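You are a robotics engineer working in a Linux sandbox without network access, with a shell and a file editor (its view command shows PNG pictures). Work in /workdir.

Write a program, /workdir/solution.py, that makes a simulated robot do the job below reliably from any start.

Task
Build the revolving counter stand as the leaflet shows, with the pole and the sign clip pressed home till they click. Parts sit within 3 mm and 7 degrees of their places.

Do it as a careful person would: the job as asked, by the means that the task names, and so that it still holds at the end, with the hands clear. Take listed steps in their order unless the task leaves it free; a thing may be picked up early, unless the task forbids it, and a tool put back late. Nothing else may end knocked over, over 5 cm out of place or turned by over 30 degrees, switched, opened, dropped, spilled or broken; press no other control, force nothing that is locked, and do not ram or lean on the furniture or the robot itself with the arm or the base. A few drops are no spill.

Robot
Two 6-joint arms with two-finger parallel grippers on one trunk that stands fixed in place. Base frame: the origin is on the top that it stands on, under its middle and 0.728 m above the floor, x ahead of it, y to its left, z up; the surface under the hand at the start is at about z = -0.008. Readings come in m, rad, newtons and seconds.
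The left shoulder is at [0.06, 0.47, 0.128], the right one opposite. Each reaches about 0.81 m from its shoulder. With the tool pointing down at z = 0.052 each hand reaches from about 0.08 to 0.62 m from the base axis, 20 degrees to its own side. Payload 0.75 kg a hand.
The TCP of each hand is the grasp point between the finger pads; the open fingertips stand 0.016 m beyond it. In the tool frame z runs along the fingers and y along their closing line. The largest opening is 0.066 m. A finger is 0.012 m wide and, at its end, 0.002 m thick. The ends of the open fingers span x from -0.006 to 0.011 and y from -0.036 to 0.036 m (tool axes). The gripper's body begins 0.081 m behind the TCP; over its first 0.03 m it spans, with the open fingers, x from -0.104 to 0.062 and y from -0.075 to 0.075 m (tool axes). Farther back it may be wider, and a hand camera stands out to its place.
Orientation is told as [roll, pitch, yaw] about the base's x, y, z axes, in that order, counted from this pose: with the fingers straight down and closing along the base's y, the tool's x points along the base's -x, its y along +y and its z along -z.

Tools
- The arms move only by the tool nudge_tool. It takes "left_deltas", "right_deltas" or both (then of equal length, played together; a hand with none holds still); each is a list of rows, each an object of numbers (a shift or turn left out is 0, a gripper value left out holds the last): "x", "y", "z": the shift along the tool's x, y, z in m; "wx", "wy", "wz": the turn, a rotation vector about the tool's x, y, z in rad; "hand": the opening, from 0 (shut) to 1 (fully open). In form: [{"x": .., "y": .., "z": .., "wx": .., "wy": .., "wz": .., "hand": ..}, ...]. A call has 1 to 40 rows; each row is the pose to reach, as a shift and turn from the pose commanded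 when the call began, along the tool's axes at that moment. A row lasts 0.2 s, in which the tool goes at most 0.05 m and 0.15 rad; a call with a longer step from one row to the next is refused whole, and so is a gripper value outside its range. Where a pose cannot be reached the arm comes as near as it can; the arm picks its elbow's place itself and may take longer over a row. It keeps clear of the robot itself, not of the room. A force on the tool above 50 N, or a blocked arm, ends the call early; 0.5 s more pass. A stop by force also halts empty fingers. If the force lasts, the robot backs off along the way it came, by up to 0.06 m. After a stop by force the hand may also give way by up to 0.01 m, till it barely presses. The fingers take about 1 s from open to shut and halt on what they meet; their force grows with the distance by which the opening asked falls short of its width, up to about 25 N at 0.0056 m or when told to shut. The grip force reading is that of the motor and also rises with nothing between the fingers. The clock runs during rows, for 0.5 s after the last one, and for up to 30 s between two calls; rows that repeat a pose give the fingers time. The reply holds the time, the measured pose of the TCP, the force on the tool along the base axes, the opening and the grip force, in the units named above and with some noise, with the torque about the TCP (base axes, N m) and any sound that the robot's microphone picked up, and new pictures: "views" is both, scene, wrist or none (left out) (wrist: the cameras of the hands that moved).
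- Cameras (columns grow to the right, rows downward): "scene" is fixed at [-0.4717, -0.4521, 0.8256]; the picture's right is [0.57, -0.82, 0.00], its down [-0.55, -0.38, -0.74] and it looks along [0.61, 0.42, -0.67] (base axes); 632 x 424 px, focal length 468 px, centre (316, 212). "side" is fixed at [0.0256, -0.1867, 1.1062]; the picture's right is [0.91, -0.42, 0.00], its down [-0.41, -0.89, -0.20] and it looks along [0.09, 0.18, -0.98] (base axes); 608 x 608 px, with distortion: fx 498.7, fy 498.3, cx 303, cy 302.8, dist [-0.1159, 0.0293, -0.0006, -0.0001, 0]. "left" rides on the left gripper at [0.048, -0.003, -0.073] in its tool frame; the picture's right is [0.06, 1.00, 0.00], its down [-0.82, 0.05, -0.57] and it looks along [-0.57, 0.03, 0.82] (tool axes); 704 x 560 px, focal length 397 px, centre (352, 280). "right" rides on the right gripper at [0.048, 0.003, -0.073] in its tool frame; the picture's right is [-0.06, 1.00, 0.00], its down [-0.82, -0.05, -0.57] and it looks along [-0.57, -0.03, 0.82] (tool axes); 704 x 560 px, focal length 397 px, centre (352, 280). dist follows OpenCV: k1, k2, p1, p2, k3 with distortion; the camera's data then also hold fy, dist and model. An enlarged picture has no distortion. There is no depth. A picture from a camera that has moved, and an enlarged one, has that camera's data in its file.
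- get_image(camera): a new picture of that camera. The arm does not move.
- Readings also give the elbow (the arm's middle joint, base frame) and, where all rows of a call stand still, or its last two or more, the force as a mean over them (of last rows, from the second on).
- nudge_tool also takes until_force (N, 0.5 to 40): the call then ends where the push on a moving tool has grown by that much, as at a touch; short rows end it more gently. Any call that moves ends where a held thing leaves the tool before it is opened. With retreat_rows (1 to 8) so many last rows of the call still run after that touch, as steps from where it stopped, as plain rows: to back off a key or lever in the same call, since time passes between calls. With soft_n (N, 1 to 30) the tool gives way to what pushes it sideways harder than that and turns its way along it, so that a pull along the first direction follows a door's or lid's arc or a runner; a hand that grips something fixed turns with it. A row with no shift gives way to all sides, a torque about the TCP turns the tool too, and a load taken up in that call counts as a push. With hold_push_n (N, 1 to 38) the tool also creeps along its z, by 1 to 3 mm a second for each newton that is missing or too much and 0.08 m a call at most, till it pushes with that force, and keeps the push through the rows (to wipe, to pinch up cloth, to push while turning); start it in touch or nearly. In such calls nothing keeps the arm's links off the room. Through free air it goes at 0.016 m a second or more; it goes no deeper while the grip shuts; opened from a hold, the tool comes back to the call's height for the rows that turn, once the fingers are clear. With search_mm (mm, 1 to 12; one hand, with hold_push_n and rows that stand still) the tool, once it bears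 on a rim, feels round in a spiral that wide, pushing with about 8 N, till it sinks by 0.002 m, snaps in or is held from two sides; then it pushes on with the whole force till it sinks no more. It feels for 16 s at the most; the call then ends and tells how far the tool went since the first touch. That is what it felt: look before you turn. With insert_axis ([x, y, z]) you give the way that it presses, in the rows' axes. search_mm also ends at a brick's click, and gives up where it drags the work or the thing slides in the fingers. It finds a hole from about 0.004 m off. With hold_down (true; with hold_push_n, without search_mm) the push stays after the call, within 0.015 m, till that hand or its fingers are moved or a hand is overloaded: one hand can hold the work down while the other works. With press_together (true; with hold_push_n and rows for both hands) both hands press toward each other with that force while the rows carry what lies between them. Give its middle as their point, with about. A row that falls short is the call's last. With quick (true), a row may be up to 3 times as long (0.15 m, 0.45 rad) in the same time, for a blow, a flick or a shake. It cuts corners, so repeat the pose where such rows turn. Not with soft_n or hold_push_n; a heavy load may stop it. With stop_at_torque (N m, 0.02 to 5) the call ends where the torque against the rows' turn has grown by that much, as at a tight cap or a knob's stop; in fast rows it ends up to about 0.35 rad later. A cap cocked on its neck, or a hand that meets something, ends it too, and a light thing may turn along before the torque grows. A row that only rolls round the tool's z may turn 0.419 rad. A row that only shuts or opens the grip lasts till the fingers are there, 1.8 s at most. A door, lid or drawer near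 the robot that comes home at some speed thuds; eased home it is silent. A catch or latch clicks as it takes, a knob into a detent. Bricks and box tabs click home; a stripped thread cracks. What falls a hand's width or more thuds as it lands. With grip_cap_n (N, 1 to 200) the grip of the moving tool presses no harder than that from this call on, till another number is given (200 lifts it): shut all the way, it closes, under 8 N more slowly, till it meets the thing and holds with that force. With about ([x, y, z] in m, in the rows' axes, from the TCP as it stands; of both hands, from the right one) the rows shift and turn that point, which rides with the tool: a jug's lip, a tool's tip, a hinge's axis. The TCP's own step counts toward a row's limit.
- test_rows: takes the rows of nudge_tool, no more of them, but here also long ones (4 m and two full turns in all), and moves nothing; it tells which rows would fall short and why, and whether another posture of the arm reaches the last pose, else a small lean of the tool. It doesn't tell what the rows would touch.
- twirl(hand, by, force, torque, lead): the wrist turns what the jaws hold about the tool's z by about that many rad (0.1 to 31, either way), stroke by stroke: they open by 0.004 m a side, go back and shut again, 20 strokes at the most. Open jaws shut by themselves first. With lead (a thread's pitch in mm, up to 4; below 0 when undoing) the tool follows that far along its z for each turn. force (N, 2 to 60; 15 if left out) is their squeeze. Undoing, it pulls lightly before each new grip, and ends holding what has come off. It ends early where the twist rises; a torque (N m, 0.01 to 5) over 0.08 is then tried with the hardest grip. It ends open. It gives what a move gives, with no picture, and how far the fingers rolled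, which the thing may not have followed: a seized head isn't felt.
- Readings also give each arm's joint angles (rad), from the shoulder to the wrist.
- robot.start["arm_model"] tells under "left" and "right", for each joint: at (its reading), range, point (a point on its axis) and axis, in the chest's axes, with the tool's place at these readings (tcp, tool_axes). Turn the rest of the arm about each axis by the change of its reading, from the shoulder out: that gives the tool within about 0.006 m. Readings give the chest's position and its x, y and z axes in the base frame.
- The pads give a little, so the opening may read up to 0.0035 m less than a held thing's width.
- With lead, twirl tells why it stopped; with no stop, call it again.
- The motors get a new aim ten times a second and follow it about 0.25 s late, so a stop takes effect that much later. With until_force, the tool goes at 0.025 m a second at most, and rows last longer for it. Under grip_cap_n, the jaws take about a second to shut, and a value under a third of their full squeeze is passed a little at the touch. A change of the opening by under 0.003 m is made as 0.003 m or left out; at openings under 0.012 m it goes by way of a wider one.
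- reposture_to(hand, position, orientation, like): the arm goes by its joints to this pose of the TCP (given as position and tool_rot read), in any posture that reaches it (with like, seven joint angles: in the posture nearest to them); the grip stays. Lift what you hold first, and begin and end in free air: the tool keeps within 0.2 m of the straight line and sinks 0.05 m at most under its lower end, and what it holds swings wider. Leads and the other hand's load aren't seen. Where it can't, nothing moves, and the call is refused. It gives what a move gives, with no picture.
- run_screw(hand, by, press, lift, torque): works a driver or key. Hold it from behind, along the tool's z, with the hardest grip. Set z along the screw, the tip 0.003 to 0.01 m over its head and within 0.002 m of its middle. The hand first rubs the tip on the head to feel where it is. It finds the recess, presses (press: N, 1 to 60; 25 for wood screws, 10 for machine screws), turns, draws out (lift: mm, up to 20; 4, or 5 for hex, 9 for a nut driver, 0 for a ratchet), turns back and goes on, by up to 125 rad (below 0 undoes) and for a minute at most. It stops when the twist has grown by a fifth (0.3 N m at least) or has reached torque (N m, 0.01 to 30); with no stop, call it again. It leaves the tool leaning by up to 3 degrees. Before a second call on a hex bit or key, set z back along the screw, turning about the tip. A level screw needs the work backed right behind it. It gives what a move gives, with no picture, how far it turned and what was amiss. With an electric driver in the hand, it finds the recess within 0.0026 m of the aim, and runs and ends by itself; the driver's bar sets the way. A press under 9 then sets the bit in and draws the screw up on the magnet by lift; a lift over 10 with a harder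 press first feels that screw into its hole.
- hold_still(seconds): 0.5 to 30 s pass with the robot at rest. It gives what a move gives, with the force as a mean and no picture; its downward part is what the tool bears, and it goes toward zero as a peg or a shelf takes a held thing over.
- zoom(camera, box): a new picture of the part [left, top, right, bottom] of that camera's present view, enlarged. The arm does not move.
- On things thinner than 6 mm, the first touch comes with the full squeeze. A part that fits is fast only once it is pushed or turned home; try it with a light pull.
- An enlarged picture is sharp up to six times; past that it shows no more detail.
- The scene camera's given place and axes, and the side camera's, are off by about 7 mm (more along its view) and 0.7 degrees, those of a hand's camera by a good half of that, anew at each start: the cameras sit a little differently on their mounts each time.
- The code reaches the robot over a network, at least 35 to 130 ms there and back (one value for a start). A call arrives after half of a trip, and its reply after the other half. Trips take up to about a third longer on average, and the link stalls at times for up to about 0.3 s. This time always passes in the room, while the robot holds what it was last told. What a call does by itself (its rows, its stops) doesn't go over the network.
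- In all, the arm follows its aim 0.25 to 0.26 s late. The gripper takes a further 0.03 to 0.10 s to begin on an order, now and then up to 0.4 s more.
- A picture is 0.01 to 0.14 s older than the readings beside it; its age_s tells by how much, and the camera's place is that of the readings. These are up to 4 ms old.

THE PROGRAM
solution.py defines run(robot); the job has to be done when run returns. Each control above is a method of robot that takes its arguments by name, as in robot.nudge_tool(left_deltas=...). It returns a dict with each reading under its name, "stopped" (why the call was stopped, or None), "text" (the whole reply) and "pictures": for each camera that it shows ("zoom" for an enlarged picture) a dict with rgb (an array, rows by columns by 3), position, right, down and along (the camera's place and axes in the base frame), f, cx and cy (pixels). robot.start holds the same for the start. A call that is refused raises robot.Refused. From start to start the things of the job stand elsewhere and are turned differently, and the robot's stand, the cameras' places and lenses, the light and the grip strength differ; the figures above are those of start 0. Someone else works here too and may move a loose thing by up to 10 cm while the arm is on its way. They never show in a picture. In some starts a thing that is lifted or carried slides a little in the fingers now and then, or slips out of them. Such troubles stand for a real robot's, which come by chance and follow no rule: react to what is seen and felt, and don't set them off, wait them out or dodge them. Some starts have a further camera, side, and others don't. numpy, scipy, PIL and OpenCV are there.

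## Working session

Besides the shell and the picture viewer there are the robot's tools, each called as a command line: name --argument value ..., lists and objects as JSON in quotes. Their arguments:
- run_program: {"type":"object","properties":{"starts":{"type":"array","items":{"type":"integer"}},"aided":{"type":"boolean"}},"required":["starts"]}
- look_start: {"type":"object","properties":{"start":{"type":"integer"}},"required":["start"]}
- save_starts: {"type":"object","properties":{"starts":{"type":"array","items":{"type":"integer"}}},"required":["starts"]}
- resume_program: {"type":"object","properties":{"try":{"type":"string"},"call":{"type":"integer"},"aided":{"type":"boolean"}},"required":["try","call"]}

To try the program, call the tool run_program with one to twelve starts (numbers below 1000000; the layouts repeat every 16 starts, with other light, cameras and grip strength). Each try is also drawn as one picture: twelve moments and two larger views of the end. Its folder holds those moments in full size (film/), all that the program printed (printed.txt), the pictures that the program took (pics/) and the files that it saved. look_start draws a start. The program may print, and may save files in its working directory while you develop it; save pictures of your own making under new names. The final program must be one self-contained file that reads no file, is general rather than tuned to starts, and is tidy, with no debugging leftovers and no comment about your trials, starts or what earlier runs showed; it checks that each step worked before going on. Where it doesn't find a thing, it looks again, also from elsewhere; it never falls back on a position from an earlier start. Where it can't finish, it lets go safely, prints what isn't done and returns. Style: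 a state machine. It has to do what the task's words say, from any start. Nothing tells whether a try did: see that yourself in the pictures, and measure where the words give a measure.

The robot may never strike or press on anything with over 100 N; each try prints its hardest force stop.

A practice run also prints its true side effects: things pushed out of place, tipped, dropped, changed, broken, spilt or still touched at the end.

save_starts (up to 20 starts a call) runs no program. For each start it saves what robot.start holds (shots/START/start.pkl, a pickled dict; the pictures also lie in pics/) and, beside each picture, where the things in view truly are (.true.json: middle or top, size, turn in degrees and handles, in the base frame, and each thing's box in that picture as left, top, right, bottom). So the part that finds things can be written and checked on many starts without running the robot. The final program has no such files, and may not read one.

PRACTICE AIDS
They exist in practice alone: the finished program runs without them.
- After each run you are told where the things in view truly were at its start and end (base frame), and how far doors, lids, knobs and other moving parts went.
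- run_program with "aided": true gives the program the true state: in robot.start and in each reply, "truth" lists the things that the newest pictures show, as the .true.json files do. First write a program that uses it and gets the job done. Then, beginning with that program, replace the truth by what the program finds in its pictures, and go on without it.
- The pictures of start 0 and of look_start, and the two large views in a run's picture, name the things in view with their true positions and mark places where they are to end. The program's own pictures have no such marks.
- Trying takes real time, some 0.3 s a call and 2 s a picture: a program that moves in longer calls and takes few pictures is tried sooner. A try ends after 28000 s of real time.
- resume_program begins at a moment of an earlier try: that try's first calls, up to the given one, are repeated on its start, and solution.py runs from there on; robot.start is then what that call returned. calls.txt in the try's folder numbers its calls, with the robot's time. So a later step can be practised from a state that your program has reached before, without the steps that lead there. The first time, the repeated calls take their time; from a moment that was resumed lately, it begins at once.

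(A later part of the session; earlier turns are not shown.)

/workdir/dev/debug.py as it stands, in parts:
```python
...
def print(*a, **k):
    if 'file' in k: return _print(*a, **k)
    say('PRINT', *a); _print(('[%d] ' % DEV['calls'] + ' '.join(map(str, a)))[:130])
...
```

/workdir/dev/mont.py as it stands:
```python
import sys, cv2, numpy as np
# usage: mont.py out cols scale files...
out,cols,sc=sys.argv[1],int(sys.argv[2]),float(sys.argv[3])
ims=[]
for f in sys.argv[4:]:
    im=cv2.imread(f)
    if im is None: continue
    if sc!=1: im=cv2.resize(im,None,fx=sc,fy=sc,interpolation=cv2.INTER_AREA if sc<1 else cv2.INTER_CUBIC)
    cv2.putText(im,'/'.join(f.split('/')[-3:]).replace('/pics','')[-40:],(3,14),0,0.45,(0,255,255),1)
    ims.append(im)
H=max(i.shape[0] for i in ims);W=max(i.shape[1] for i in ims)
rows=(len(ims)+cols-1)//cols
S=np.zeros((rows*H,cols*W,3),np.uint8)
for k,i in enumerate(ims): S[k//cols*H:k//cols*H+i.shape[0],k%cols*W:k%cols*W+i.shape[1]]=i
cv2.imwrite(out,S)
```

```bash
cd /workdir/dev; cat debug.py; cat plan.py; cat sm.py; cat lg.sh; cat replay.py; cat build.py; ls ../runs | tail -30
```

```text
# ================================================================ DEV LAYER
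import pickle, time, traceback, sys
np.set_printoptions(precision=4, suppress=True, linewidth=220)
import os
DEV = dict(files={}, verbose=os.environ.get('V'), fits=[], seen=[], n=0, log=[], truth=None, out=None, calls=0, scene=None, sights=[], moves=[], t0=time.time())
def say(*a):
    if DEV['out'] is None: DEV['out'] = open('log.txt', 'w')
    print('[%3d]' % DEV['calls'], *a, file=DEV['out'], flush=True)
def mm(v): return np.round(np.asarray(v) * 1e3, 1)
def dg(v): return np.round(np.degrees(v), 1)
class Spy:
    def __init__(self, robot): self.robot, self.start, self.Refused = robot, robot.start, robot.Refused
    def __getattr__(self, name):
        def call(**kw):
            r = getattr(self.robot, name)(**kw); DEV['calls'] += 1
            if r.get('truth'):
                DEV['truth'] = r['truth']; names = {e['name'] for e in r['truth']}
                DEV['seen'] = [e for e in DEV['seen'] if e['name'] not in names or (e['name'] == 'display hook' and min(np.linalg.norm(np.subtract(e['centre'], f['centre'])) for f in r['truth']) > 0.02)] + list(r['truth'])
            keep = dict(r)
            keep['pictures'] = {k: {**p, 'rgb': 'c%03d.png' % DEV['calls']} for k, p in r.get('pictures', {}).items()}
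            for k, p in r.get('pictures', {}).items():
                DEV['files'][id(p['rgb'])] = 'c%03d.png' % DEV['calls']
                if not DEV.get('replay'): cv2.imwrite('c%03d.png' % DEV['calls'], p['rgb'][..., ::-1])
            DEV['log'].append((name, kw, keep))
            if r.get('heard'): say('HEARD', r['heard'])
            if 'out of reach' in r['text']: say('SHORT', [l[:200] for l in r['text'].splitlines() if 'out of reach' in l])
            if r.get('stopped'): say('STOPPED', r['stopped'])
            for line in r['text'].splitlines():
                if not line.startswith(('time', 'left', 'right', 'chest', 'heard', 'stopped', 'stops so')) and name == 'nudge_tool' and line.strip(): say('TEXT', line[:200])
            return r
        return call
def paint(view, shape, pose, scale, screens, im, col):
    t = Trace(view, shape, pose, scale, screens)
    for u in t.pixels: cv2.circle(im, (int(u[0] * 16), int(u[1] * 16)), 16, col, -1, cv2.LINE_AA, 4)
    return t
_locate = locate
def locate(view, shape, guess, scale, cov, screens=()):
    fit = _locate(view, shape, guess, scale, cov, screens); DEV['fit'] = (fit, guess, screens); DEV['view'] = view
    if not hasattr(view, 'png'): view.png = DEV['files'].get(id(view.rgb))
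    if not hasattr(view, 'im'):
        DEV['n'] += 1; view.im = view.rgb[..., ::-1].copy(); view.name = 'v%03d.jpg' % DEV['n']
    fit.shape, fit.screens, fit.view = shape, screens, view; DEV['fits'].append(fit)
    return fit
def show(fit):
    view, shape, scale, screens = fit.view, fit.shape, fit.scale, fit.screens
    t = paint(view, shape, fit.pose, scale, screens, view.im, (0, 255, 255) if fit.share > 0.7 else (255, 255, 0) if fit.share > 0.5 else (255, 0, 255))
    if len(t.pixels): cv2.putText(view.im, '%.2f' % fit.share, tuple(int(v) for v in t.pixels.max(0)), 0, 0.45, (255, 255, 255), 1)
    cv2.imwrite(view.name, view.im, [cv2.IMWRITE_JPEG_QUALITY, 92])
_update = Belief.update
def update(self, node, camera, fit):
    show(fit); s = self.surprise(node, camera, fit); ref = camera.parent or DEV['scene'].table; before = inv(ref.pose) @ node.pose
    if node.kind: DEV['sights'].append(dict(n=DEV['n'], kind=node.kind.name, pose=fit.pose, scale=fit.scale, screens=fit.screens, png=fit.view.png, f=fit.view.focal, c=fit.view.centre, held=node.parent is camera.parent))
    _update(self, node, camera, fit); after = inv(ref.pose) @ node.pose; e = gap(after, before)
    say('  ', fit.view.name[:4], camera.name[0], (node.kind.name if node.kind else 'fingers').ljust(12), 'share %.2f n %3d surprise %.1f' % (fit.share, fit.count, s), 'moved', mm(e[:3]), dg(e[3:]), 'off', versus(node) if node.kind else '', 's %.4f' % self.scale)
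Belief.update = update
_sight = Scene.sight
def sight(self, cam, view, thing, *a, **k):
    DEV['fits'] = []; ok = _sight(self, cam, view, thing, *a, **k); fit = max(DEV['fits'], key=lambda f: f.share)
    if len(DEV['fits']) > 1 and np.ptp([f.share for f in DEV['fits']]) > 0.05: say('      shares', [round(float(f.share), 2) for f in DEV['fits'][:3]], len(DEV['fits']), 'max %.2f' % fit.share)
    if not ok: show(fit)
    if not ok and fit.count >= 20: say('  ', view.name[:4], cam.name[0], thing.kind.name, 'NOT SEEN share %.2f n %d/%d' % (fit.share, fit.count, fit.unhidden))
    return ok
Scene.sight = sight
_overlap = Scene.overlap
def overlap(self, view, kind, fit, *a):
    o = _overlap(self, view, kind, fit, *a); DEV.get('verbose') and say('   v%03d' % DEV['n'], 'candidate', kind.name, 'share %.2f overlap %.2f' % (fit.share, o), 'px', view.project(fit.pose[:3, 3]).round()); return o
Scene.overlap = overlap
_patches = Scene.patches
def patches(self, arm, view):
    r = _patches(self, arm, view); o = (view.rgb[..., ::-1] * 0.35).astype(np.uint8); o[r[2]] = (0, 90, 0)
    for k, c in ((DARK, (120, 0, 0)), (WOOD, (0, 110, 160)), (WHITE, (255, 255, 255)), (RED, (0, 0, 255)), (YELLOW, (0, 255, 255))): o[(r[3][..., k] > 0.3) & r[0]] = c
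    o[~r[1]] //= 2
    if not hasattr(view, 'im'): DEV['n'] += 1; view.im = view.rgb[..., ::-1].copy(); view.name = 'v%03d.jpg' % DEV['n']
    cv2.imwrite('p' + view.name[1:], o); return r
Scene.patches = patches
_settle = Arm.settle
def settle(self, goal, point, tolerance, *a, **k):
    c = DEV['calls']; m0 = self.miss(goal, point); r = _settle(self, goal, point, tolerance, *a, **k); m = self.miss(goal, point)
    say('   settle', DEV['calls'] - c, 'from', mm(m0[:3]), 'to', mm(m[:3]), dg(m[3:])); return r
Arm.settle = settle
_learn = Arm.learn
def learn(self, way, before):
    DEV['moves'].append((self.side, way.copy(), before, self.motors, self.command, self.chain.weight_torque(self.motors), self.lag(self.motors, way))); _learn(self, way, before)
Arm.learn = learn
def freeze(job, path):
    names = {id(v): k for k, v in globals().items() if isinstance(v, Kind) or (isinstance(v, type) and v.__module__ == __name__)}
    names.update({id(v): 'M:' + k.name for k, v in METHODS.items()})
    class Pk(pickle.Pickler):
        def persistent_id(s, o):
            if isinstance(o, Spy) or o is job.link.start or (isinstance(o, np.ndarray) and o.size > 200000): return 'none'
            return names.get(id(o))
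    with open(path, 'wb') as f: Pk(f, 2).dump(job)
def thaw(path):
    class Un(pickle.Unpickler):
        def persistent_load(s, k): return None if k == 'none' else next(v for q, v in METHODS.items() if q.name == k[2:]) if k[:2] == 'M:' else globals()[k]
    return Un(open(path, 'rb')).load()
def traced(name):
    f = getattr(Job, name)
    def g(self, *a, **k):
        DEV['job'] = self; say('==', name, self.part.kind.name if self.part else '')
        if name in ('approach', 'carry', 'recover', 'turn_hub', 'finish'): freeze(self, 'job%03d.pkl' % DEV['calls'])
        return f(self, *a, **k)
    setattr(Job, name, g)
for name in 'turn_hub approach grasp lift carry enter lower press release check finish recover find give_up'.split():
    if hasattr(Job, name): traced(name)
_nudge = Arm.nudge
def nudge(self, goal, point, tolerance, push=0.0, free=True):
    m0 = self.miss(goal, point); _nudge(self, goal, point, tolerance, push, free); m = self.miss(goal, point)
    if not free: say('   nudge', push or '', 'to', mm(m[:3]), dg(m[3:]), 'h', mm(DEV['job'].height()), 'F', self.force.round())
Arm.nudge = nudge
_fingers = Arm.fingers
def fingers(self, opening): _fingers(self, opening); say('   fingers', mm(opening), '->', mm(self.opening))
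Arm.fingers = fingers
_glide = Arm.glide
def glide(self, goal, *a, **k): _glide(self, goal, *a, **k); m = self.miss(goal, FINGERTIP); say('   glide miss', mm(m[:3]), dg(m[3:]), 'F', self.force)
Arm.glide = glide
_init = Scene.__init__
def init(self, robot): DEV['scene'] = self; _init(self, robot)
Scene.__init__ = init
def report():
    sc = DEV['scene']
    say('scale %.4f +- %.4f table' % (sc.belief.scale, np.sqrt(sc.belief.cov[0, 0])), mm(sc.table.pose[2, 3]))
    for a in sc.arms: say(a.side, 'offsets', dg(a.terms[0]), 'flex', mm(a.terms[1]), 'learned', mm(a.learned[1]), mm(a.learned[2]))
    for t in sc.things: say(t.kind.name.ljust(12), mm(t.pose[:3, 3]), 'yaw', dg(heading(t.pose[:3, 0])), 'tilt', dg(t.pose[:2, 2]), 'off', versus(t))
    for ax, c, h, r in sc.leaflet:
        foot = c - ax @ (h * [1, 0, 1]); e = [e for e in DEV['seen'] if e['name'] == 'leaflet']
        if e:
            e = e[0]; n = flat(e['yaw'] * DEG + np.pi / 2); t = e['centre'] - n * e['size'][1] / 2
            say('leaflet off', mm([(foot - t) @ n, (foot - t) @ np.cross(EZ, n)]), 'dyaw', dg(heading(ax[:, 0]) - heading(n)), 'dwidth', mm(2 * h[1] - 0.02 - e['size'][0]))
NAMES = {'foot': ('cast stand foot', 25, 0), 'bearing ring': ('bearing ring', 6, 0), 'hub': ('hook hub', 13, 0), 'hook': ('display hook', 1.6, 42.3), 'sign card': ('sign card', 32.9, 0),
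         'pole': ('stand pole', 125, 0), 'sign clip': ('sign clip', 18.6, 0), "pole's block": ('stand pole', 130, 0)}
def versus(t):
    name, z, x = NAMES[t.kind.name]; c = apply(t.pose, np.array([x, 0, z]) * MM * t.belief.scale)
    d = [c - e['centre'] for e in DEV['seen'] if e['name'] == name]
    return mm(min(d, key=np.linalg.norm)) if d else None
_print = print
def print(*a, **k):
    if 'file' in k: return _print(*a, **k)
    say('PRINT', *a); _print(('[%d] ' % DEV['calls'] + ' '.join(map(str, a)))[:130])
_run = run
def run(robot):
    try: _run(Spy(robot))
    except Exception: say(traceback.format_exc()); print(traceback.format_exc().splitlines()[-1][:150])
    report(); say('real %.0f s, cpu %.0f s' % (time.time() - DEV['t0'], time.process_time()))
    pickle.dump(DEV['sights'], open('sights.pkl', 'wb'))
    if not DEV.get('replay'): pickle.dump((robot.start, DEV['log'], DEV['moves']), open('rec.pkl', 'wb'))
"""plan.py [jitter] : dry-run the planner on the true layouts"""
import pickle,json,glob,sys,time,numpy as np
np.set_printoptions(precision=2,suppress=True,linewidth=200)
exec(open('final.py').read())
def truth(n):
    T={}
    for f in glob.glob(f'/workdir/shots/{n}/**/*.true.json',recursive=True):
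        for e in json.load(open(f))['things']: T[(e['name'],tuple(e['centre']))]=e
    return list(T.values())
def teleport(self,corners,opening=None,**k):
    self.motors=np.array(corners[-1]); self.opening=self.opening if opening is None else opening
Arm.travel=teleport
Scene.sight_fingers=lambda *a:None
def world(n,rng,jit):
    class R: start=pickle.load(open(f'/workdir/shots/{n}/start.pkl','rb'))
    job=Job(R); sc=job.scene; T=truth(n); g=lambda name:[e for e in T if e['name']==name]
    s=sc.belief.scale=g('stand pole')[0]['size'][2]/0.25 if not jit else rng.uniform(.92,1.075)
    d=np.r_[rng.uniform(-1,1,2)*jit,0]; z=g('cast stand foot')[0]['foot_top_z'][0]+rng.uniform(-1,1)*jit*0.7; sc.table.local[2,3]=z
    def add(kind,e,dx=0):
        lie,w=RESTS[kind][0]; yaw=e['yaw']*DEG
        pose=upright(np.r_[e['centre'][:2],z]+d-flat(yaw)*dx*s,yaw)@frame(lie[:3,:3],lie[:3,3]*s)
        t=Node(sc.belief,kind,*sc.resting(pose,kind,w)); sc.things.append(t)
        if kind in HOLDERS: sc.holders[t]=upright(t.pose[:3,3],yaw)
        return t
    add(FOOT,g('cast stand foot')[0]); b=add(BLOCK,g('stand pole')[0]); add(RING,g('bearing ring')[0]); add(HUB,g('hook hub')[0])
    for e in g('display hook'): add(HOOK,e,0.0423)
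    add(CLIP,g('sign clip')[0]); add(CARD,g('sign card')[0])
    sc.things.append(Node(sc.belief,POLE,b,upright(EZ*5*MM),spread(1,1)))
    e=g('leaflet')[0]; nrm=flat(e['yaw']*DEG+np.pi/2); t=e['centre']-nrm*e['size'][1]/2+d; size=e['size'][0]/LEAFLET_WIDTH
    board=upright((t[0],t[1],z),heading(nrm))@frame(rot(EY*LEAFLET_LEAN)); half=np.array([0.1,LEAFLET_WIDTH*size/2+0.01,LEAFLET_LENGTH*size/2+0.005])
    sc.leaflet=[lump(board,half*[1,0,1],half,0.004)]
    for a in sc.arms: a.motors=a.reach([job.overview(a,0.2,50,0,0)])[0]
    return job
def tilt_of(grip): return round(float(np.degrees(np.arccos(-grip[2,2]))))
def dry(job):
    out=[]
    while len(job.fitted)<9:
        st=job.choose()
        if st==job.turn_hub:
            space=job.scene.space(job.arm,0.0,job.hooks())
            c,h,t=cheapest([(job.awkwardness(job.arm,space,job.pushing(h,t))+2*t,h,t) for h,t in product(job.hooks(),np.array([20,32,42,52])*DEG)])
            if len(job.hooks())==1 or c==np.inf: out.append('turn%d%s'%(round(t/DEG),'!!' if c==np.inf else ''))
            job.go(job.arm,job.pushing(h,t)[0],0.0)
            job.base.local=stepped(job.base.local,np.r_[0,0,0,EZ*job.hub_turn()]); continue
        arm,part=job.arm,job.part; c=job.choose_grip(arm)[0]
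        job.go(arm,job.hovering(part.pose@job.grip),job.opening()); neg=arm.motors[4]<0
        arm.motors=arm.reach([part.pose@job.grip],arm.motors)[0]; arm.opening=job.method.width; job.hold()
        arm.motors=arm.reach([shifted(arm.pose,EZ*k*0.01) for k in range(1,6)],arm.motors)[-1]
        (cost,job.seat),job.offset=job.choose_seat(arm,part.local),np.zeros(3)
        out.append('%s:%s%d%s(%.0f)'%(part.kind.name.split()[-1][:2],arm.side[0],tilt_of(job.grip),'-' if neg else '',c))
        job.go(arm,job.aim(job.travel()+0.028)[0]); job.stand_by()
        if len(job.cameras)<2: out[-1]+='NOWIT'
        arm.motors=arm.reach([job.aim(0)[0]],arm.motors)[0]; arm.held=None; arm.opening=job.opening()
        part.attach(job.base,job.seat,job.method.play); job.fitted.append(part)
        o=job.scene.other(arm); cl=job.scene.space(o,FULL_OPENING).clearance(o.motors)
        arm.motors=arm.reach([job.hovering(arm.pose)],arm.motors)[0]; cl=min(cl,job.scene.space(o,FULL_OPENING).clearance(o.motors))
        if cl<0.02: out[-1]+='CLOSE%.0f'%(cl*1e3)
        yield out
if __name__=='__main__':
    jit=float(sys.argv[1]) if len(sys.argv)>1 else 0
    for n in (map(int,sys.argv[3:]) if sys.argv[3:] else range(16)):
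        job=world(n,np.random.default_rng(n+100*int(sys.argv[2]) if len(sys.argv)>2 else n),jit); out=[]; t0=time.time()
        try:
            for out in dry(job): pass
            msg=''
        except Setback as e: msg='SETBACK '+str(e)+' '+job.part.kind.name
        print(n,' '.join(out),msg,'%.0fs'%(time.time()-t0),flush=True)
"""sm.py RUN : one-line verdicts from the last truths in the records"""
import sys,glob,pickle,re,numpy as np
for d in sorted(glob.glob(f'/workdir/runs/{sys.argv[1]}*'),key=lambda d:int(d.split('start')[1])):
    try: L=open(d+'/log.txt').read().splitlines()
    except Exception: print(d,'no log'); continue
    P=[re.sub(r'\s+',' ',l).replace('PRINT ','').replace('Setback: ','').replace('[ ','[')[:110] for l in L if 'PRINT' in l or ('HEARD' in l and 'snap' not in l)]
    tries=sum('settle' in l for l in L)
    print(d.split('/')[-1],L[-1][:5],'settles',tries,'|',' ; '.join(P)[:700])
# lg.sh RUN FROMCALL [TOCALL]
f=$(ls -d /workdir/runs/$1*|head -1)/log.txt
awk -v a=$2 -v b=${3:-99999} '{ if (match($0,/^\[ *[0-9]+\]/)) {n=substr($0,2,RLENGTH-2)+0; if (n>=a && n<=b) print} else if ($0 ~ /Setback|Error|line [0-9]+, in/ ) print }' $f | sed 's/  */ /g; s/\[ /[/g; s/ \]/]/g; s/surprise/sur/; s/share //' | cut -c1-170
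"""replay.py RUN : feed recorded replies to the current solution.py (pictures and moves in recorded order)"""
import sys,os,pickle,cv2,glob
rec=glob.glob(f'/workdir/runs/{sys.argv[1]}*/rec.pkl')[0]
start,log,_=pickle.load(open(rec,'rb'))
out='/workdir/dev/rp/'+sys.argv[1]; os.makedirs(out,exist_ok=True); os.chdir(out)
for f in glob.glob('*.jpg'): os.remove(f)
class Fake:
    Refused=ValueError
    def __init__(s): s.start=start; s.i=0
    def __getattr__(s,name):
        def call(**kw):
            if s.i>=min(len(log),int(os.environ.get("N",99999))): raise EOFError('end of record')
            n,k,r=log[s.i]; s.i+=1
            assert (n in('zoom','get_image'))==(name in('zoom','get_image')),(s.i,n,name)
            r=dict(r); P={a:{**p,'rgb':cv2.imread(os.path.dirname(rec)+'/'+p['rgb'])[...,::-1].copy()} for a,p in r['pictures'].items()}
            if P: p=list(P.values())[0]; P={'zoom':p,'left':p,'right':p}
            r['pictures']=P; return r
        return call
g={}; exec(compile(open('/workdir/solution.py').read(),'solution.py','exec'),g); g['DEV']['replay']=True; g['run'](Fake())
import glob,sys,os
os.chdir(os.path.dirname(os.path.abspath(__file__)))
src=''.join(open(f).read() for f in sorted(glob.glob('src/s*.py')))
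open('final.py','w').write(src)
extra=''.join(open(f).read() for f in sys.argv[1:] if f!='final')
open('../solution.py','w').write(src if 'final' in sys.argv else src+extra+open('debug.py').read())
compile(open('../solution.py').read(),'solution.py','exec'); print(len(src.splitlines()),'lines')
013_start0
014_start0
015_start0
016_start0
017_start1
017_start2
017_start3
017_start4
017_start5
017_start6
017_start7
017_start8
018_start0
019_start1
019_start2
019_start3
019_start4
019_start5
019_start6
019_start7
019_start8
020_start1
020_start10
020_start11
020_start2
020_start3
020_start6
020_start7
020_start8
021_start1
```

```bash
cd /workdir/dev; cp -r src src_ctx6_0; python3 build.py; df -h /workdir | tail -1; du -sh /workdir/runs
```

```text
1995 lines
/dev/vda        252G  2.6G   79G   4% /
979M	/workdir/runs
```

run_program --starts '[1,3,8,10]' --aided true

```text
start 1: the program ran to its end; ended at 311 s after 216 calls; force stops 0; side effects: none; picture: runs/022_start1/film.png
truly, at the start (base frame, m): cast stand foot middle [0.156, 0.086, 0.016], turned -98.0 degrees; bearing ring middle [-0.004, 0.162, -0.003], turned -74.0 degrees; hook hub middle [0.026, 0.296, 0.004], turned -36.0 degrees; display hook middle [0.088, -0.159, 0.016], turned 7.0 degrees; display hook middle [0.093, -0.205, 0.016], turned 7.0 degrees; display hook middle [0.099, -0.252, 0.016], turned 7.0 degrees; display hook middle [0.105, -0.299, 0.016], turned 7.0 degrees; sign card middle [0.257, -0.25, 0.029], turned -83.0 degrees; stand pole middle [0.208, 0.258, 0.119], turned -83.0 degrees; sign clip middle [0.117, -0.089, 0.01], turned -99.0 degrees; leaflet middle [0.452, -0.208, 0.125], turned -92.0 degrees; carton of carded spares middle [0.451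, 0.58, 0.04], turned -87.0 degrees
truly, at the end (base frame, m): cast stand foot middle [0.156, 0.086, 0.016], turned -98.0 degrees; bearing ring middle [-0.004, 0.162, -0.003], turned -74.0 degrees; hook hub middle [0.028, 0.299, 0.004], turned -39.0 degrees; display hook middle [0.088, -0.159, 0.016], turned 7.0 degrees; display hook middle [0.093, -0.205, 0.016], turned 7.0 degrees; display hook middle [0.099, -0.252, 0.016], turned 7.0 degrees; display hook middle [0.105, -0.299, 0.016], turned 7.0 degrees; sign card middle [0.257, -0.25, 0.029], turned -83.0 degrees; stand pole middle [0.072, 0.182, 0.024], turned -147.0 degrees; sign clip middle [0.117, -0.089, 0.01], turned -99.0 degrees; leaflet middle [0.452, -0.208, 0.125], turned -92.0 degrees
[130] Setback: the pole does not go in
[136] Setback: the pole is not seen in its place
[161] Setback: the left arm was short of its aim
[163] Setback: the left arm was short of its aim
[167] Setback: the left arm was short of its aim
[176] Setback: the right arm was short of its aim
[178] Setback: the right arm was short of its aim
[182] Setback: the right arm was short of its aim
[213] Setback: the left arm was short of its aim
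[215] Setback: the left arm was short of its aim
[216] Not fitted: pole, bearing ring, hub, hook, hook, hook, hook, sign clip, sign card

start 3: the program ran to its end; ended at 431 s after 293 calls; force stops 1, the hardest at 50 N; side effects: none; picture: runs/022_start3/film.png
truly, at the start (base frame, m): cast stand foot middle [0.132, 0.137, 0.015], turned -94.0 degrees; bearing ring middle [0.036, 0.291, -0.004], turned -119.0 degrees; hook hub middle [0.161, 0.297, 0.003], turned -42.0 degrees; display hook middle [0.076, -0.095, 0.016], turned -1.0 degrees; display hook middle [0.076, -0.143, 0.016], turned -1.0 degrees; display hook middle [0.075, -0.191, 0.016], turned -1.0 degrees; display hook middle [0.075, -0.239, 0.016], turned -1.0 degrees; sign card middle [0.232, -0.209, 0.028], turned -91.0 degrees; stand pole middle [0.248, 0.301, 0.121], turned -91.0 degrees; sign clip middle [0.169, -0.058, 0.009], turned -108.0 degrees; leaflet middle [0.426, -0.243, 0.123], turned -108.0 degrees; carton of carded spares middle [0.53, 0.589, 0.056], turned -95.0 degrees
truly, at the end (base frame, m): cast stand foot middle [0.132, 0.137, 0.015], turned -94.0 degrees; bearing ring middle [0.132, 0.136, 0.185], turned 106.0 degrees; hook hub middle [0.132, 0.136, 0.204], turned -14.0 degrees; display hook middle [0.147, 0.197, 0.216], turned 76.0 degrees; display hook middle [0.193, 0.12, 0.216], turned -14.0 degrees; display hook middle [0.116, 0.075, 0.216], turned -104.0 degrees; display hook middle [0.075, -0.239, 0.016], turned -1.0 degrees; sign card middle [0.232, -0.209, 0.028], turned -91.0 degrees; stand pole middle [0.132, 0.137, 0.134], turned -122.0 degrees; sign clip middle [0.169, -0.058, 0.009], turned -108.0 degrees; leaflet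 middle [0.426, -0.243, 0.123], turned -108.0 degrees
[60] While pressing, the left arm was stopped in row 1 (left hand): the force on the tool passed its limit at 50 N (the readings a
[109] Setback: the left arm was short of its aim
[282] Setback: a pose is out of the right arm's reach
[283] Setback: a pose is out of the right arm's reach
[284] Setback: a pose is out of the right arm's reach
[285] Setback: a pose is out of the right arm's reach
[286] Setback: a pose is out of the right arm's reach
[287] Setback: a pose is out of the right arm's reach
[288] Setback: a pose is out of the right arm's reach
[289] Setback: a pose is out of the right arm's reach
[290] Setback: a pose is out of the right arm's reach
[291] Setback: a pose is out of the right arm's reach
[293] Not fitted: hook, hook, sign clip, sign card

start 8: the program ran to its end; ended at 451 s after 358 calls; force stops 0; side effects: none; picture: runs/022_start8/film.png
truly, at the start (base frame, m): cast stand foot middle [0.181, 0.032, 0.025], turned -77.0 degrees; bearing ring middle [0.091, 0.199, 0.005], turned -94.0 degrees; hook hub middle [-0.007, 0.277, 0.012], turned -28.0 degrees; display hook middle [0.116, -0.152, 0.025], turned 6.0 degrees; display hook middle [0.121, -0.202, 0.025], turned 6.0 degrees; display hook middle [0.126, -0.252, 0.025], turned 6.0 degrees; display hook middle [0.131, -0.302, 0.025], turned 6.0 degrees; sign card middle [0.281, -0.251, 0.038], turned -84.0 degrees; stand pole middle [0.24, 0.258, 0.135], turned -84.0 degrees; sign clip middle [0.224, -0.152, 0.018], turned -97.0 degrees; leaflet middle [0.471, -0.282, 0.136], turned -79.0 degrees
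truly, at the end (base frame, m): cast stand foot middle [0.181, 0.032, 0.025], turned -77.0 degrees; bearing ring middle [0.181, 0.032, 0.202], turned -161.0 degrees; hook hub middle [0.182, 0.032, 0.222], turned 161.0 degrees; display hook middle [0.119, 0.053, 0.236], turned 161.0 degrees; display hook middle [0.203, 0.095, 0.236], turned 71.0 degrees; display hook middle [0.244, 0.011, 0.236], turned -18.0 degrees; display hook middle [0.16, -0.03, 0.237], turned -109.0 degrees; sign card middle [0.183, 0.031, 0.322], turned -108.0 degrees; stand pole middle [0.181, 0.032, 0.149], turned -103.0 degrees; sign clip middle [0.181, 0.032, 0.283], turned -108.0 degrees; leaflet middle [0.471, -0.282, 0.136], turned -79.0 degrees
[358] The stand is built.

start 10: the program ran to its end; ended at 507 s after 349 calls; force stops 0; side effects: none; picture: runs/022_start10/film.png
truly, at the start (base frame, m): cast stand foot middle [0.165, -0.008, 0.02], turned -98.0 degrees; bearing ring middle [0.181, 0.207, 0.002], turned -72.0 degrees; hook hub middle [0.193, 0.329, 0.008], turned -93.0 degrees; display hook middle [0.08, -0.175, 0.02], turned -2.0 degrees; display hook middle [0.078, -0.22, 0.02], turned -2.0 degrees; display hook middle [0.076, -0.265, 0.02], turned -2.0 degrees; display hook middle [0.075, -0.311, 0.02], turned -2.0 degrees; sign card middle [0.234, -0.289, 0.032], turned -92.0 degrees; stand pole middle [0.265, 0.22, 0.119], turned -92.0 degrees; sign clip middle [0.222, -0.157, 0.014], turned -95.0 degrees; leaflet middle [0.465, -0.31, 0.137], turned -107.0 degrees
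truly, at the end (base frame, m): cast stand foot middle [0.165, -0.008, 0.02], turned -98.0 degrees; bearing ring middle [0.165, -0.008, 0.179], turned 143.0 degrees; hook hub middle [0.165, -0.008, 0.197], turned -18.0 degrees; display hook middle [0.109, 0.011, 0.209], turned 162.0 degrees; display hook middle [0.184, 0.049, 0.209], turned 72.0 degrees; display hook middle [0.222, -0.026, 0.209], turned -18.0 degrees; display hook middle [0.147, -0.064, 0.209], turned -108.0 degrees; sign card middle [0.165, -0.007, 0.287], turned -108.0 degrees; stand pole middle [0.165, -0.008, 0.131], turned -121.0 degrees; sign clip middle [0.165, -0.008, 0.251], turned -108.0 degrees; leaflet middle [0.465, -0.31, 0.137], turned -107.0 degrees
[349] The stand is built.
```

```bash
cd /workdir/dev; bash lg.sh 022_start1/ 28 140 | cut -c1-150 | head -150
```

```text
awk: fatal: cannot open file `/workdir/runs/022_start1/c007.png/log.txt' for reading: Not a directory
```

View /workdir/runs/022_start1/film.png

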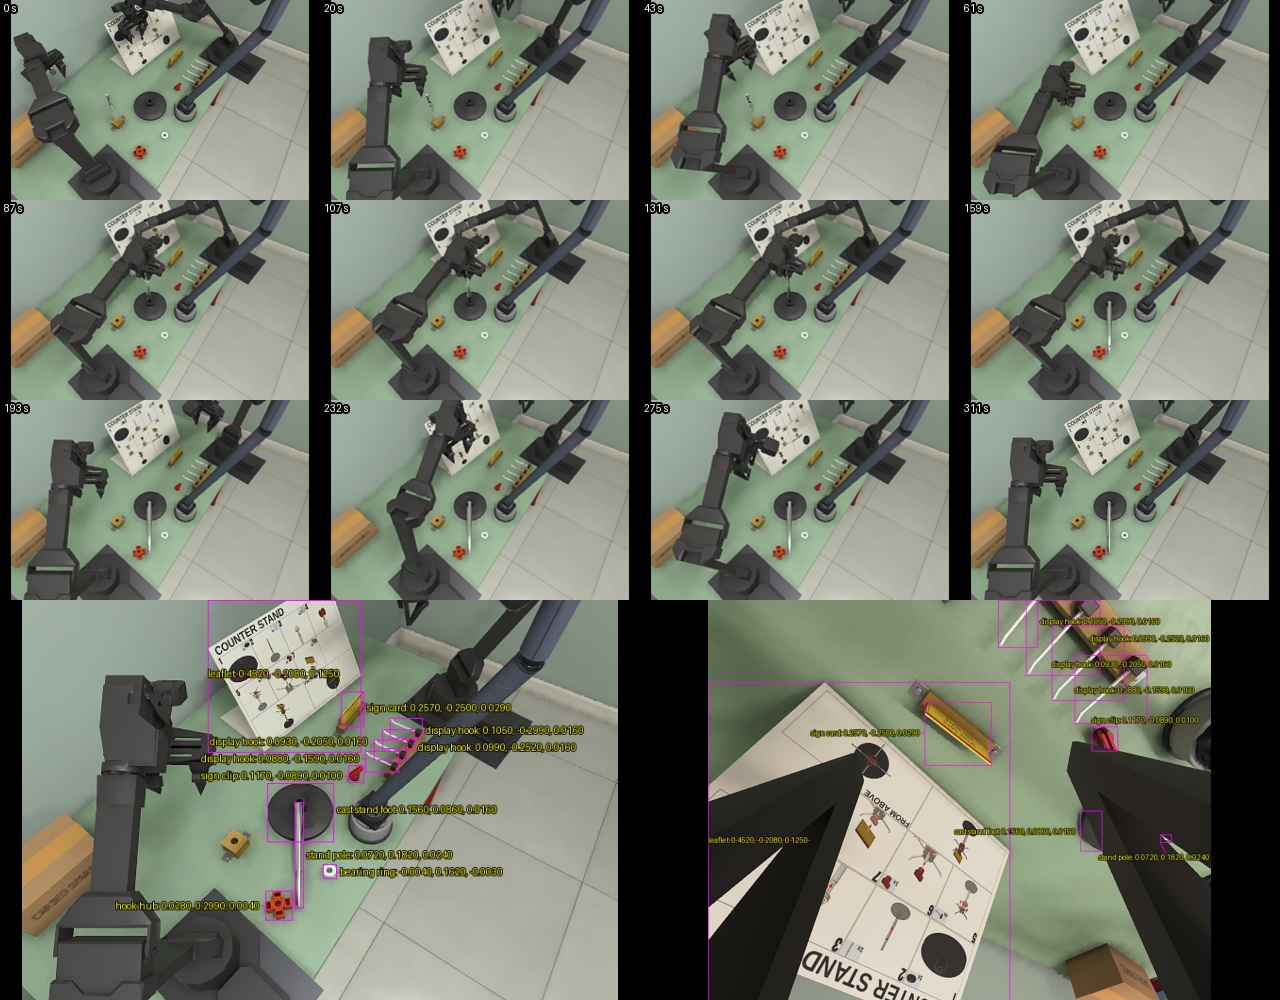

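```bash
cd /workdir/dev; cat > lg.sh <<'E'
# lg.sh RUN FROMCALL [TOCALL]
f=/workdir/runs/$1/log.txt
awk -v a=$2 -v b=${3:-99999} '{ if (match($0,/^\[ *[0-9]+\]/)) {n=substr($0,2,RLENGTH-2)+0; if (n>=a && n<=b) print} else if ($0 ~ /Setback|Error|line [0-9]+, in/ ) print }' $f | sed 's/  */ /g; s/\[ /[/g; s/ \]/]/g; s/surprise/sur/; s/share //' | cut -c1-150
E
bash lg.sh 022_start1 28 75; bash lg.sh 022_start1 122 138
```

```text
[28] v013 l pole's block 0.88 n 170 sur 1.4 moved [0.9 0.6 1.3] [-0.1 0. -0.3] off [-2.7 -0.4 0.1] s 0.9678
[28] v013 l pole 0.86 n 183 sur 0.6 moved [-0.2 -0.2 -0.8] [0.2 0.3 -0.] off [-2. -0.8 0.9] s 0.9678
[28] == grasp pole
[29] glide miss [-1. -1. 1.3] [-0.5 -0.2 0.1] F [-1.7 0.8 4.3]
[30] v014 l pole's block 0.87 n 152 sur 1.6 moved [-0.3 0.2 -0.] [-0.2 -0.2 -0.1] off [-3.3 -0.7 -0.3] s 0.9676
[30] v014 l pole 0.83 n 156 sur 0.4 moved [-0. -0. 0.3] [0. 0.1 -0.] off [-2.2 -1.2 0.2] s 0.9678
[31] glide miss [-0.5 0.6 -1.5] [0.3 0.3 -0.1] F [-5.9 8. -3.9]
[32] settle 1 from [-0.5 0.6 -1.5] to [-0.2 -0. -0.2] [-0.1 -0. -0.1]
[33] fingers 0.0 -> 12.8
[33] == lift pole
[34] glide miss [0.7 -1.4 1.] [-0.2 -0.2 0.2] F [0.9 -2.4 -8.9]
[35] v015 l pole 0.83 n 136 sur 0.6 moved [-1.1 -0.2 0.] [0.1 -0.2 -0.] off [-1.6 -2.1 0.2] s 0.9677
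[35] == carry pole
[37] v016 l pole 0.73 n 136 sur 0.3 moved [-0.1 0. -0.1] [-0. -0. 0.] off [0.5 -1.8 -1.3] s 0.9678
[37] shares [0.73, 0.73, 0.73] 12 max 0.73
[40] v017 r foot 0.75 n 172 sur 2.8 moved [1.7 2. 1.2] [-0.4 -1.5 0.7] off [2.1 -5.3 -0.4] s 0.9693
[40] v018 l foot 0.87 n 115 sur 2.3 moved [5.6 -0.3 -1.5] [0.2 -0. -0.1] off [1. -1.1 0.2] s 0.9686
[40] v017 r pole 0.69 n 74 sur 1.5 moved [-0.3 -0.6 0.4] [-0.1 0. 0.5] off [1. -3.2 -2.] s 0.9685
[40] shares [0.69, 0.7, 0.69] 12 max 0.70
[40] v018 l pole 0.74 n 106 sur 0.5 moved [-0.2 0.1 0.1] [-0. -0. 0.] off [1.1 -3.2 -1.9] s 0.9685
[40] shares [0.74, 0.73, 0.73] 12 max 0.74
[41] glide miss [1.7 0.3 1.6] [-0.2 0.1 0.] F [0.9 -8.2 4.2]
[41] == enter pole
[43] v019 r foot 0.75 n 170 sur 2.6 moved [0.5 0.7 -0.9] [0.1 -0.1 -0.] off [1. -2.3 0.6] s 0.9685
[43] v020 l foot 0.87 n 116 sur 2.0 moved [0.6 -0.7 -0.] [0.1 -0.1 -0.] off [0.5 -1.8 0.9] s 0.9687
[43] v019 r pole 0.65 n 76 sur 1.9 moved [-6.5 -0.5 11.7] [0.5 -4.7 -0.4] off [-3. -2.1 2.3] s 0.9687
[43] shares [0.5, 0.5, 0.5] 12 max 0.65
[43] shares [0.39, 0.44, 0.42] 12 max 0.44
[43] v020 l pole NOT SEEN 0.44 n 111/197
[46] settle 3 from [10.6 -8.4 -7.7] to [-0. -0.2 0.3] [-0.7 -0.7 0.5]
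[47] nudge to [-0.2 -0.2 -3.8] [-0.1 -0.6 0.3] h 33.5 F [3. -15. 8.]
[48] nudge 2.5 to [0.1 0.3 -4.2] [0.5 -0.5 -0.1] h 33.7 F [2. -10. 15.]
[49] nudge 5.0 to [-0.1 0.7 -4.] [0.6 -0.4 0.3] h 33.7 F [1. -7. 21.]
[52] v021 r foot 0.60 n 157 sur 1.5 moved [0.4 0.2 -0.6] [0. -0.1 -0.] off [0.6 -2.4 1.] s 0.9687
[52] v022 l foot 0.81 n 121 sur 1.1 moved [0.4 -0. -0.1] [0.1 -0.1 -0.] off [0.7 -2.1 1.2] s 0.9688
[52] v021 r pole 0.71 n 80 sur 0.8 moved [-0.1 -0.4 0.3] [-0.1 0. -0.1] off [-2.1 -1.9 1.7] s 0.9688
[52] shares [0.71, 0.71, 0.76] 12 max 0.77
[52] shares [0.3, 0.43, 0.47] 12 max 0.47
[52] v022 l pole NOT SEEN 0.47 n 115/200
[53] settle 1 from [0. -2.1 -0.3] to [-0.1 -0.4 -0.2] [-0. -0.4 1.4]
[54] nudge to [-0.9 1.2 -2.9] [0.3 -0.2 1.1] h 33.1 F [3. -12. 13.]
[55] nudge 2.5 to [-0.8 1.2 -4.1] [0.1 -0.2 1.7] h 33.2 F [-3. 12. 4.]
[56] nudge 5.0 to [-0.9 1.5 -4.] [0.1 -0.1 2.6] h 33.2 F [1. -4. 22.]
[59] v023 r foot 0.60 n 158 sur 1.0 moved [0.2 0.1 -0.4] [0. -0.1 -0.] off [0.8 -2.4 1.1] s 0.9689
[59] v024 l foot 0.85 n 107 sur 0.8 moved [0.3 -0. -0.] [0. -0. -0.] off [0.9 -2.2 1.2] s 0.9689
[59] v023 r pole 0.77 n 80 sur 1.1 moved [-0.2 -0.3 -0.3] [-0. 0.1 0.] off [-2.2 -1.6 2.1] s 0.9690
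[59] shares [0.77, 0.77, 0.76] 12 max 0.77
[59] shares [0.29, 0.43, 0.44] 12 max 0.45
[59] v024 l pole NOT SEEN 0.45 n 45/130
[61] settle 2 from [2.6 -2.6 -0.6] to [-0. 0.4 0.5] [-0.4 -0.3 1.4]
[62] nudge to [-0.1 0.9 -4.1] [0.2 -0.2 1.3] h 33.6 F [2. -15. 7.]
[63] nudge 2.5 to [-0.3 1.2 -4.] [0.2 -0.2 1.7] h 33.7 F [-3. 6. 7.]
[64] nudge 5.0 to [-0.3 1.1 -4.] [0.2 -0.2 1.9] h 33.6 F [1. -6. 19.]
[67] v025 r foot 0.62 n 155 sur 0.7 moved [0.1 0.1 -0.3] [0. -0. -0.] off [1. -2.4 1.3] s 0.9690
[67] v026 l foot 0.81 n 117 sur 0.9 moved [-0. -0.1 -0.1] [0.1 -0.1 -0.] off [1. -2.4 1.3] s 0.9690
[67] v025 r pole 0.72 n 80 sur 0.6 moved [0.2 0. 0.1] [-0. 0. 0.] off [-2.3 -1.1 1.8] s 0.9690
[67] shares [0.72, 0.72, 0.82] 12 max 0.82
[67] shares [0.28, 0.45, 0.45] 12 max 0.45
[67] v026 l pole NOT SEEN 0.45 n 116/192
[68] settle 1 from [-2.7 0.2 -0.2] to [0.5 -0.2 0.6] [-0. -0.1 3.]
[69] nudge to [0.4 1.1 -3.7] [-0.1 -0.2 3.4] h 33.1 F [-4. 14. -6.]
[70] nudge 2.5 to [0.2 1. -4.] [-0.1 -0.2 4.1] h 33.2 F [-0. -0. 10.]
[71] nudge 5.0 to [0.2 1. -3.9] [-0.1 -0.2 4.5] h 33.1 F [1. -9. 23.]
[74] v027 r foot 0.60 n 157 sur 0.6 moved [0.1 0. -0.2] [0. -0. -0.] off [1.1 -2.5 1.3] s 0.9690
[74] v028 l foot 0.83 n 108 sur 0.8 moved [0.3 -0.1 0.] [0. 0. -0.] off [1.1 -2.4 1.4] s 0.9691
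[74] v027 r pole 0.73 n 78 sur 1.2 moved [-0.5 -0.3 0.3] [0.1 -0.2 -0.1] off [-2.1 -1.2 1.9] s 0.9691
[74] shares [0.73, 0.72, 0.81] 12 max 0.81
[74] shares [0.28, 0.44, 0.46] 12 max 0.46
[74] v028 l pole NOT SEEN 0.46 n 113/199
[122] v037 r foot 0.74 n 157 sur 0.3 moved [0. 0.1 -0.1] [0. 0. -0.] off [1.1 -2.6 1.7] s 0.9692
[122] v038 l foot 0.84 n 105 sur 0.5 moved [-0.1 0. -0.2] [0. -0. -0.] off [1.1 -2.6 1.7] s 0.9692
[122] v037 r pole 0.67 n 78 sur 3.0 moved [-0.9 -1.4 0.6] [0.4 -0.3 -0.1] off [-3.3 -0.1 -3.2] s 0.9691
[122] shares [0.67, 0.66, 0.66] 12 max 0.67
[122] shares [0.33, 0.43, 0.39] 12 max 0.43
[122] v038 l pole NOT SEEN 0.43 n 114/202
[124] settle 2 from [-2.4 -11. 0.4] to [0.1 0.5 1.1] [-0.2 0.2 -4.7]
[125] nudge to [-0.6 0.4 -0.3] [-0.6 0.1 -4.8] h 29.2 F [-1. 4. 2.]
[126] nudge to [-1. 1.7 -1.8] [-0.6 0. -5.4] h 27.0 F [-0. -0. 6.]
[127] nudge to [-1.2 2.7 -4.] [0.1 0. -6.2] h 27.0 F [1. -16. 8.]
[128] nudge 2.5 to [-1. 3.2 -3.9] [0.4 -0. -6.7] h 26.9 F [1. -9. 21.]
[129] nudge 5.0 to [-0.9 3.2 -4.2] [0.6 0. -6.8] h 27.1 F [1. -9. 24.]
[130] PRINT Setback: the pole does not go in
[130] == recover pole
[131] shares [0.31, 0.43, 0.5] 12 max 0.50
[131] v039 l pole NOT SEEN 0.50 n 125/196
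[131] == release pole
[133] fingers 53.6 -> 53.1
[134] glide miss [-0.5 -0.7 -0.9] [0.5 -0. -0.1] F [2.8 -13.1 5.4]
[134] == check pole
[135] v040 r foot 0.70 n 119 sur 0.5 moved [-0.3 0.2 0.3] [0. -0. -0.] off [0.5 -2.7 1.9] s 0.9691
[135] shares [0.24, 0.23, 0.24] 11 max 0.29
[135] v040 r pole NOT SEEN 0.29 n 54/196
[136] v041 l foot 0.79 n 115 sur 0.5 moved [-0.1 0. -0.2] [0. -0.1 -0.] off [0.5 -2.7 1.8] s 0.9693
[136] shares [0.03, 0.08, 0.22] 11 max 0.22
[136] v041 l pole NOT SEEN 0.22 n 170/211
[136] PRINT Setback: the pole is not seen in its place
[136] == recover pole
[136] == find pole
```

```bash
cd /workdir/runs/022_start1; python3 ../../dev/mont.py /workdir/dev/m.png 2 1.0 v017.jpg v019.jpg c042.png v020.jpg; python3 -c "
import cv2; print(cv2.imread('/workdir/dev/m.png').shape)"
```

```text
(1120, 1408, 3)
```

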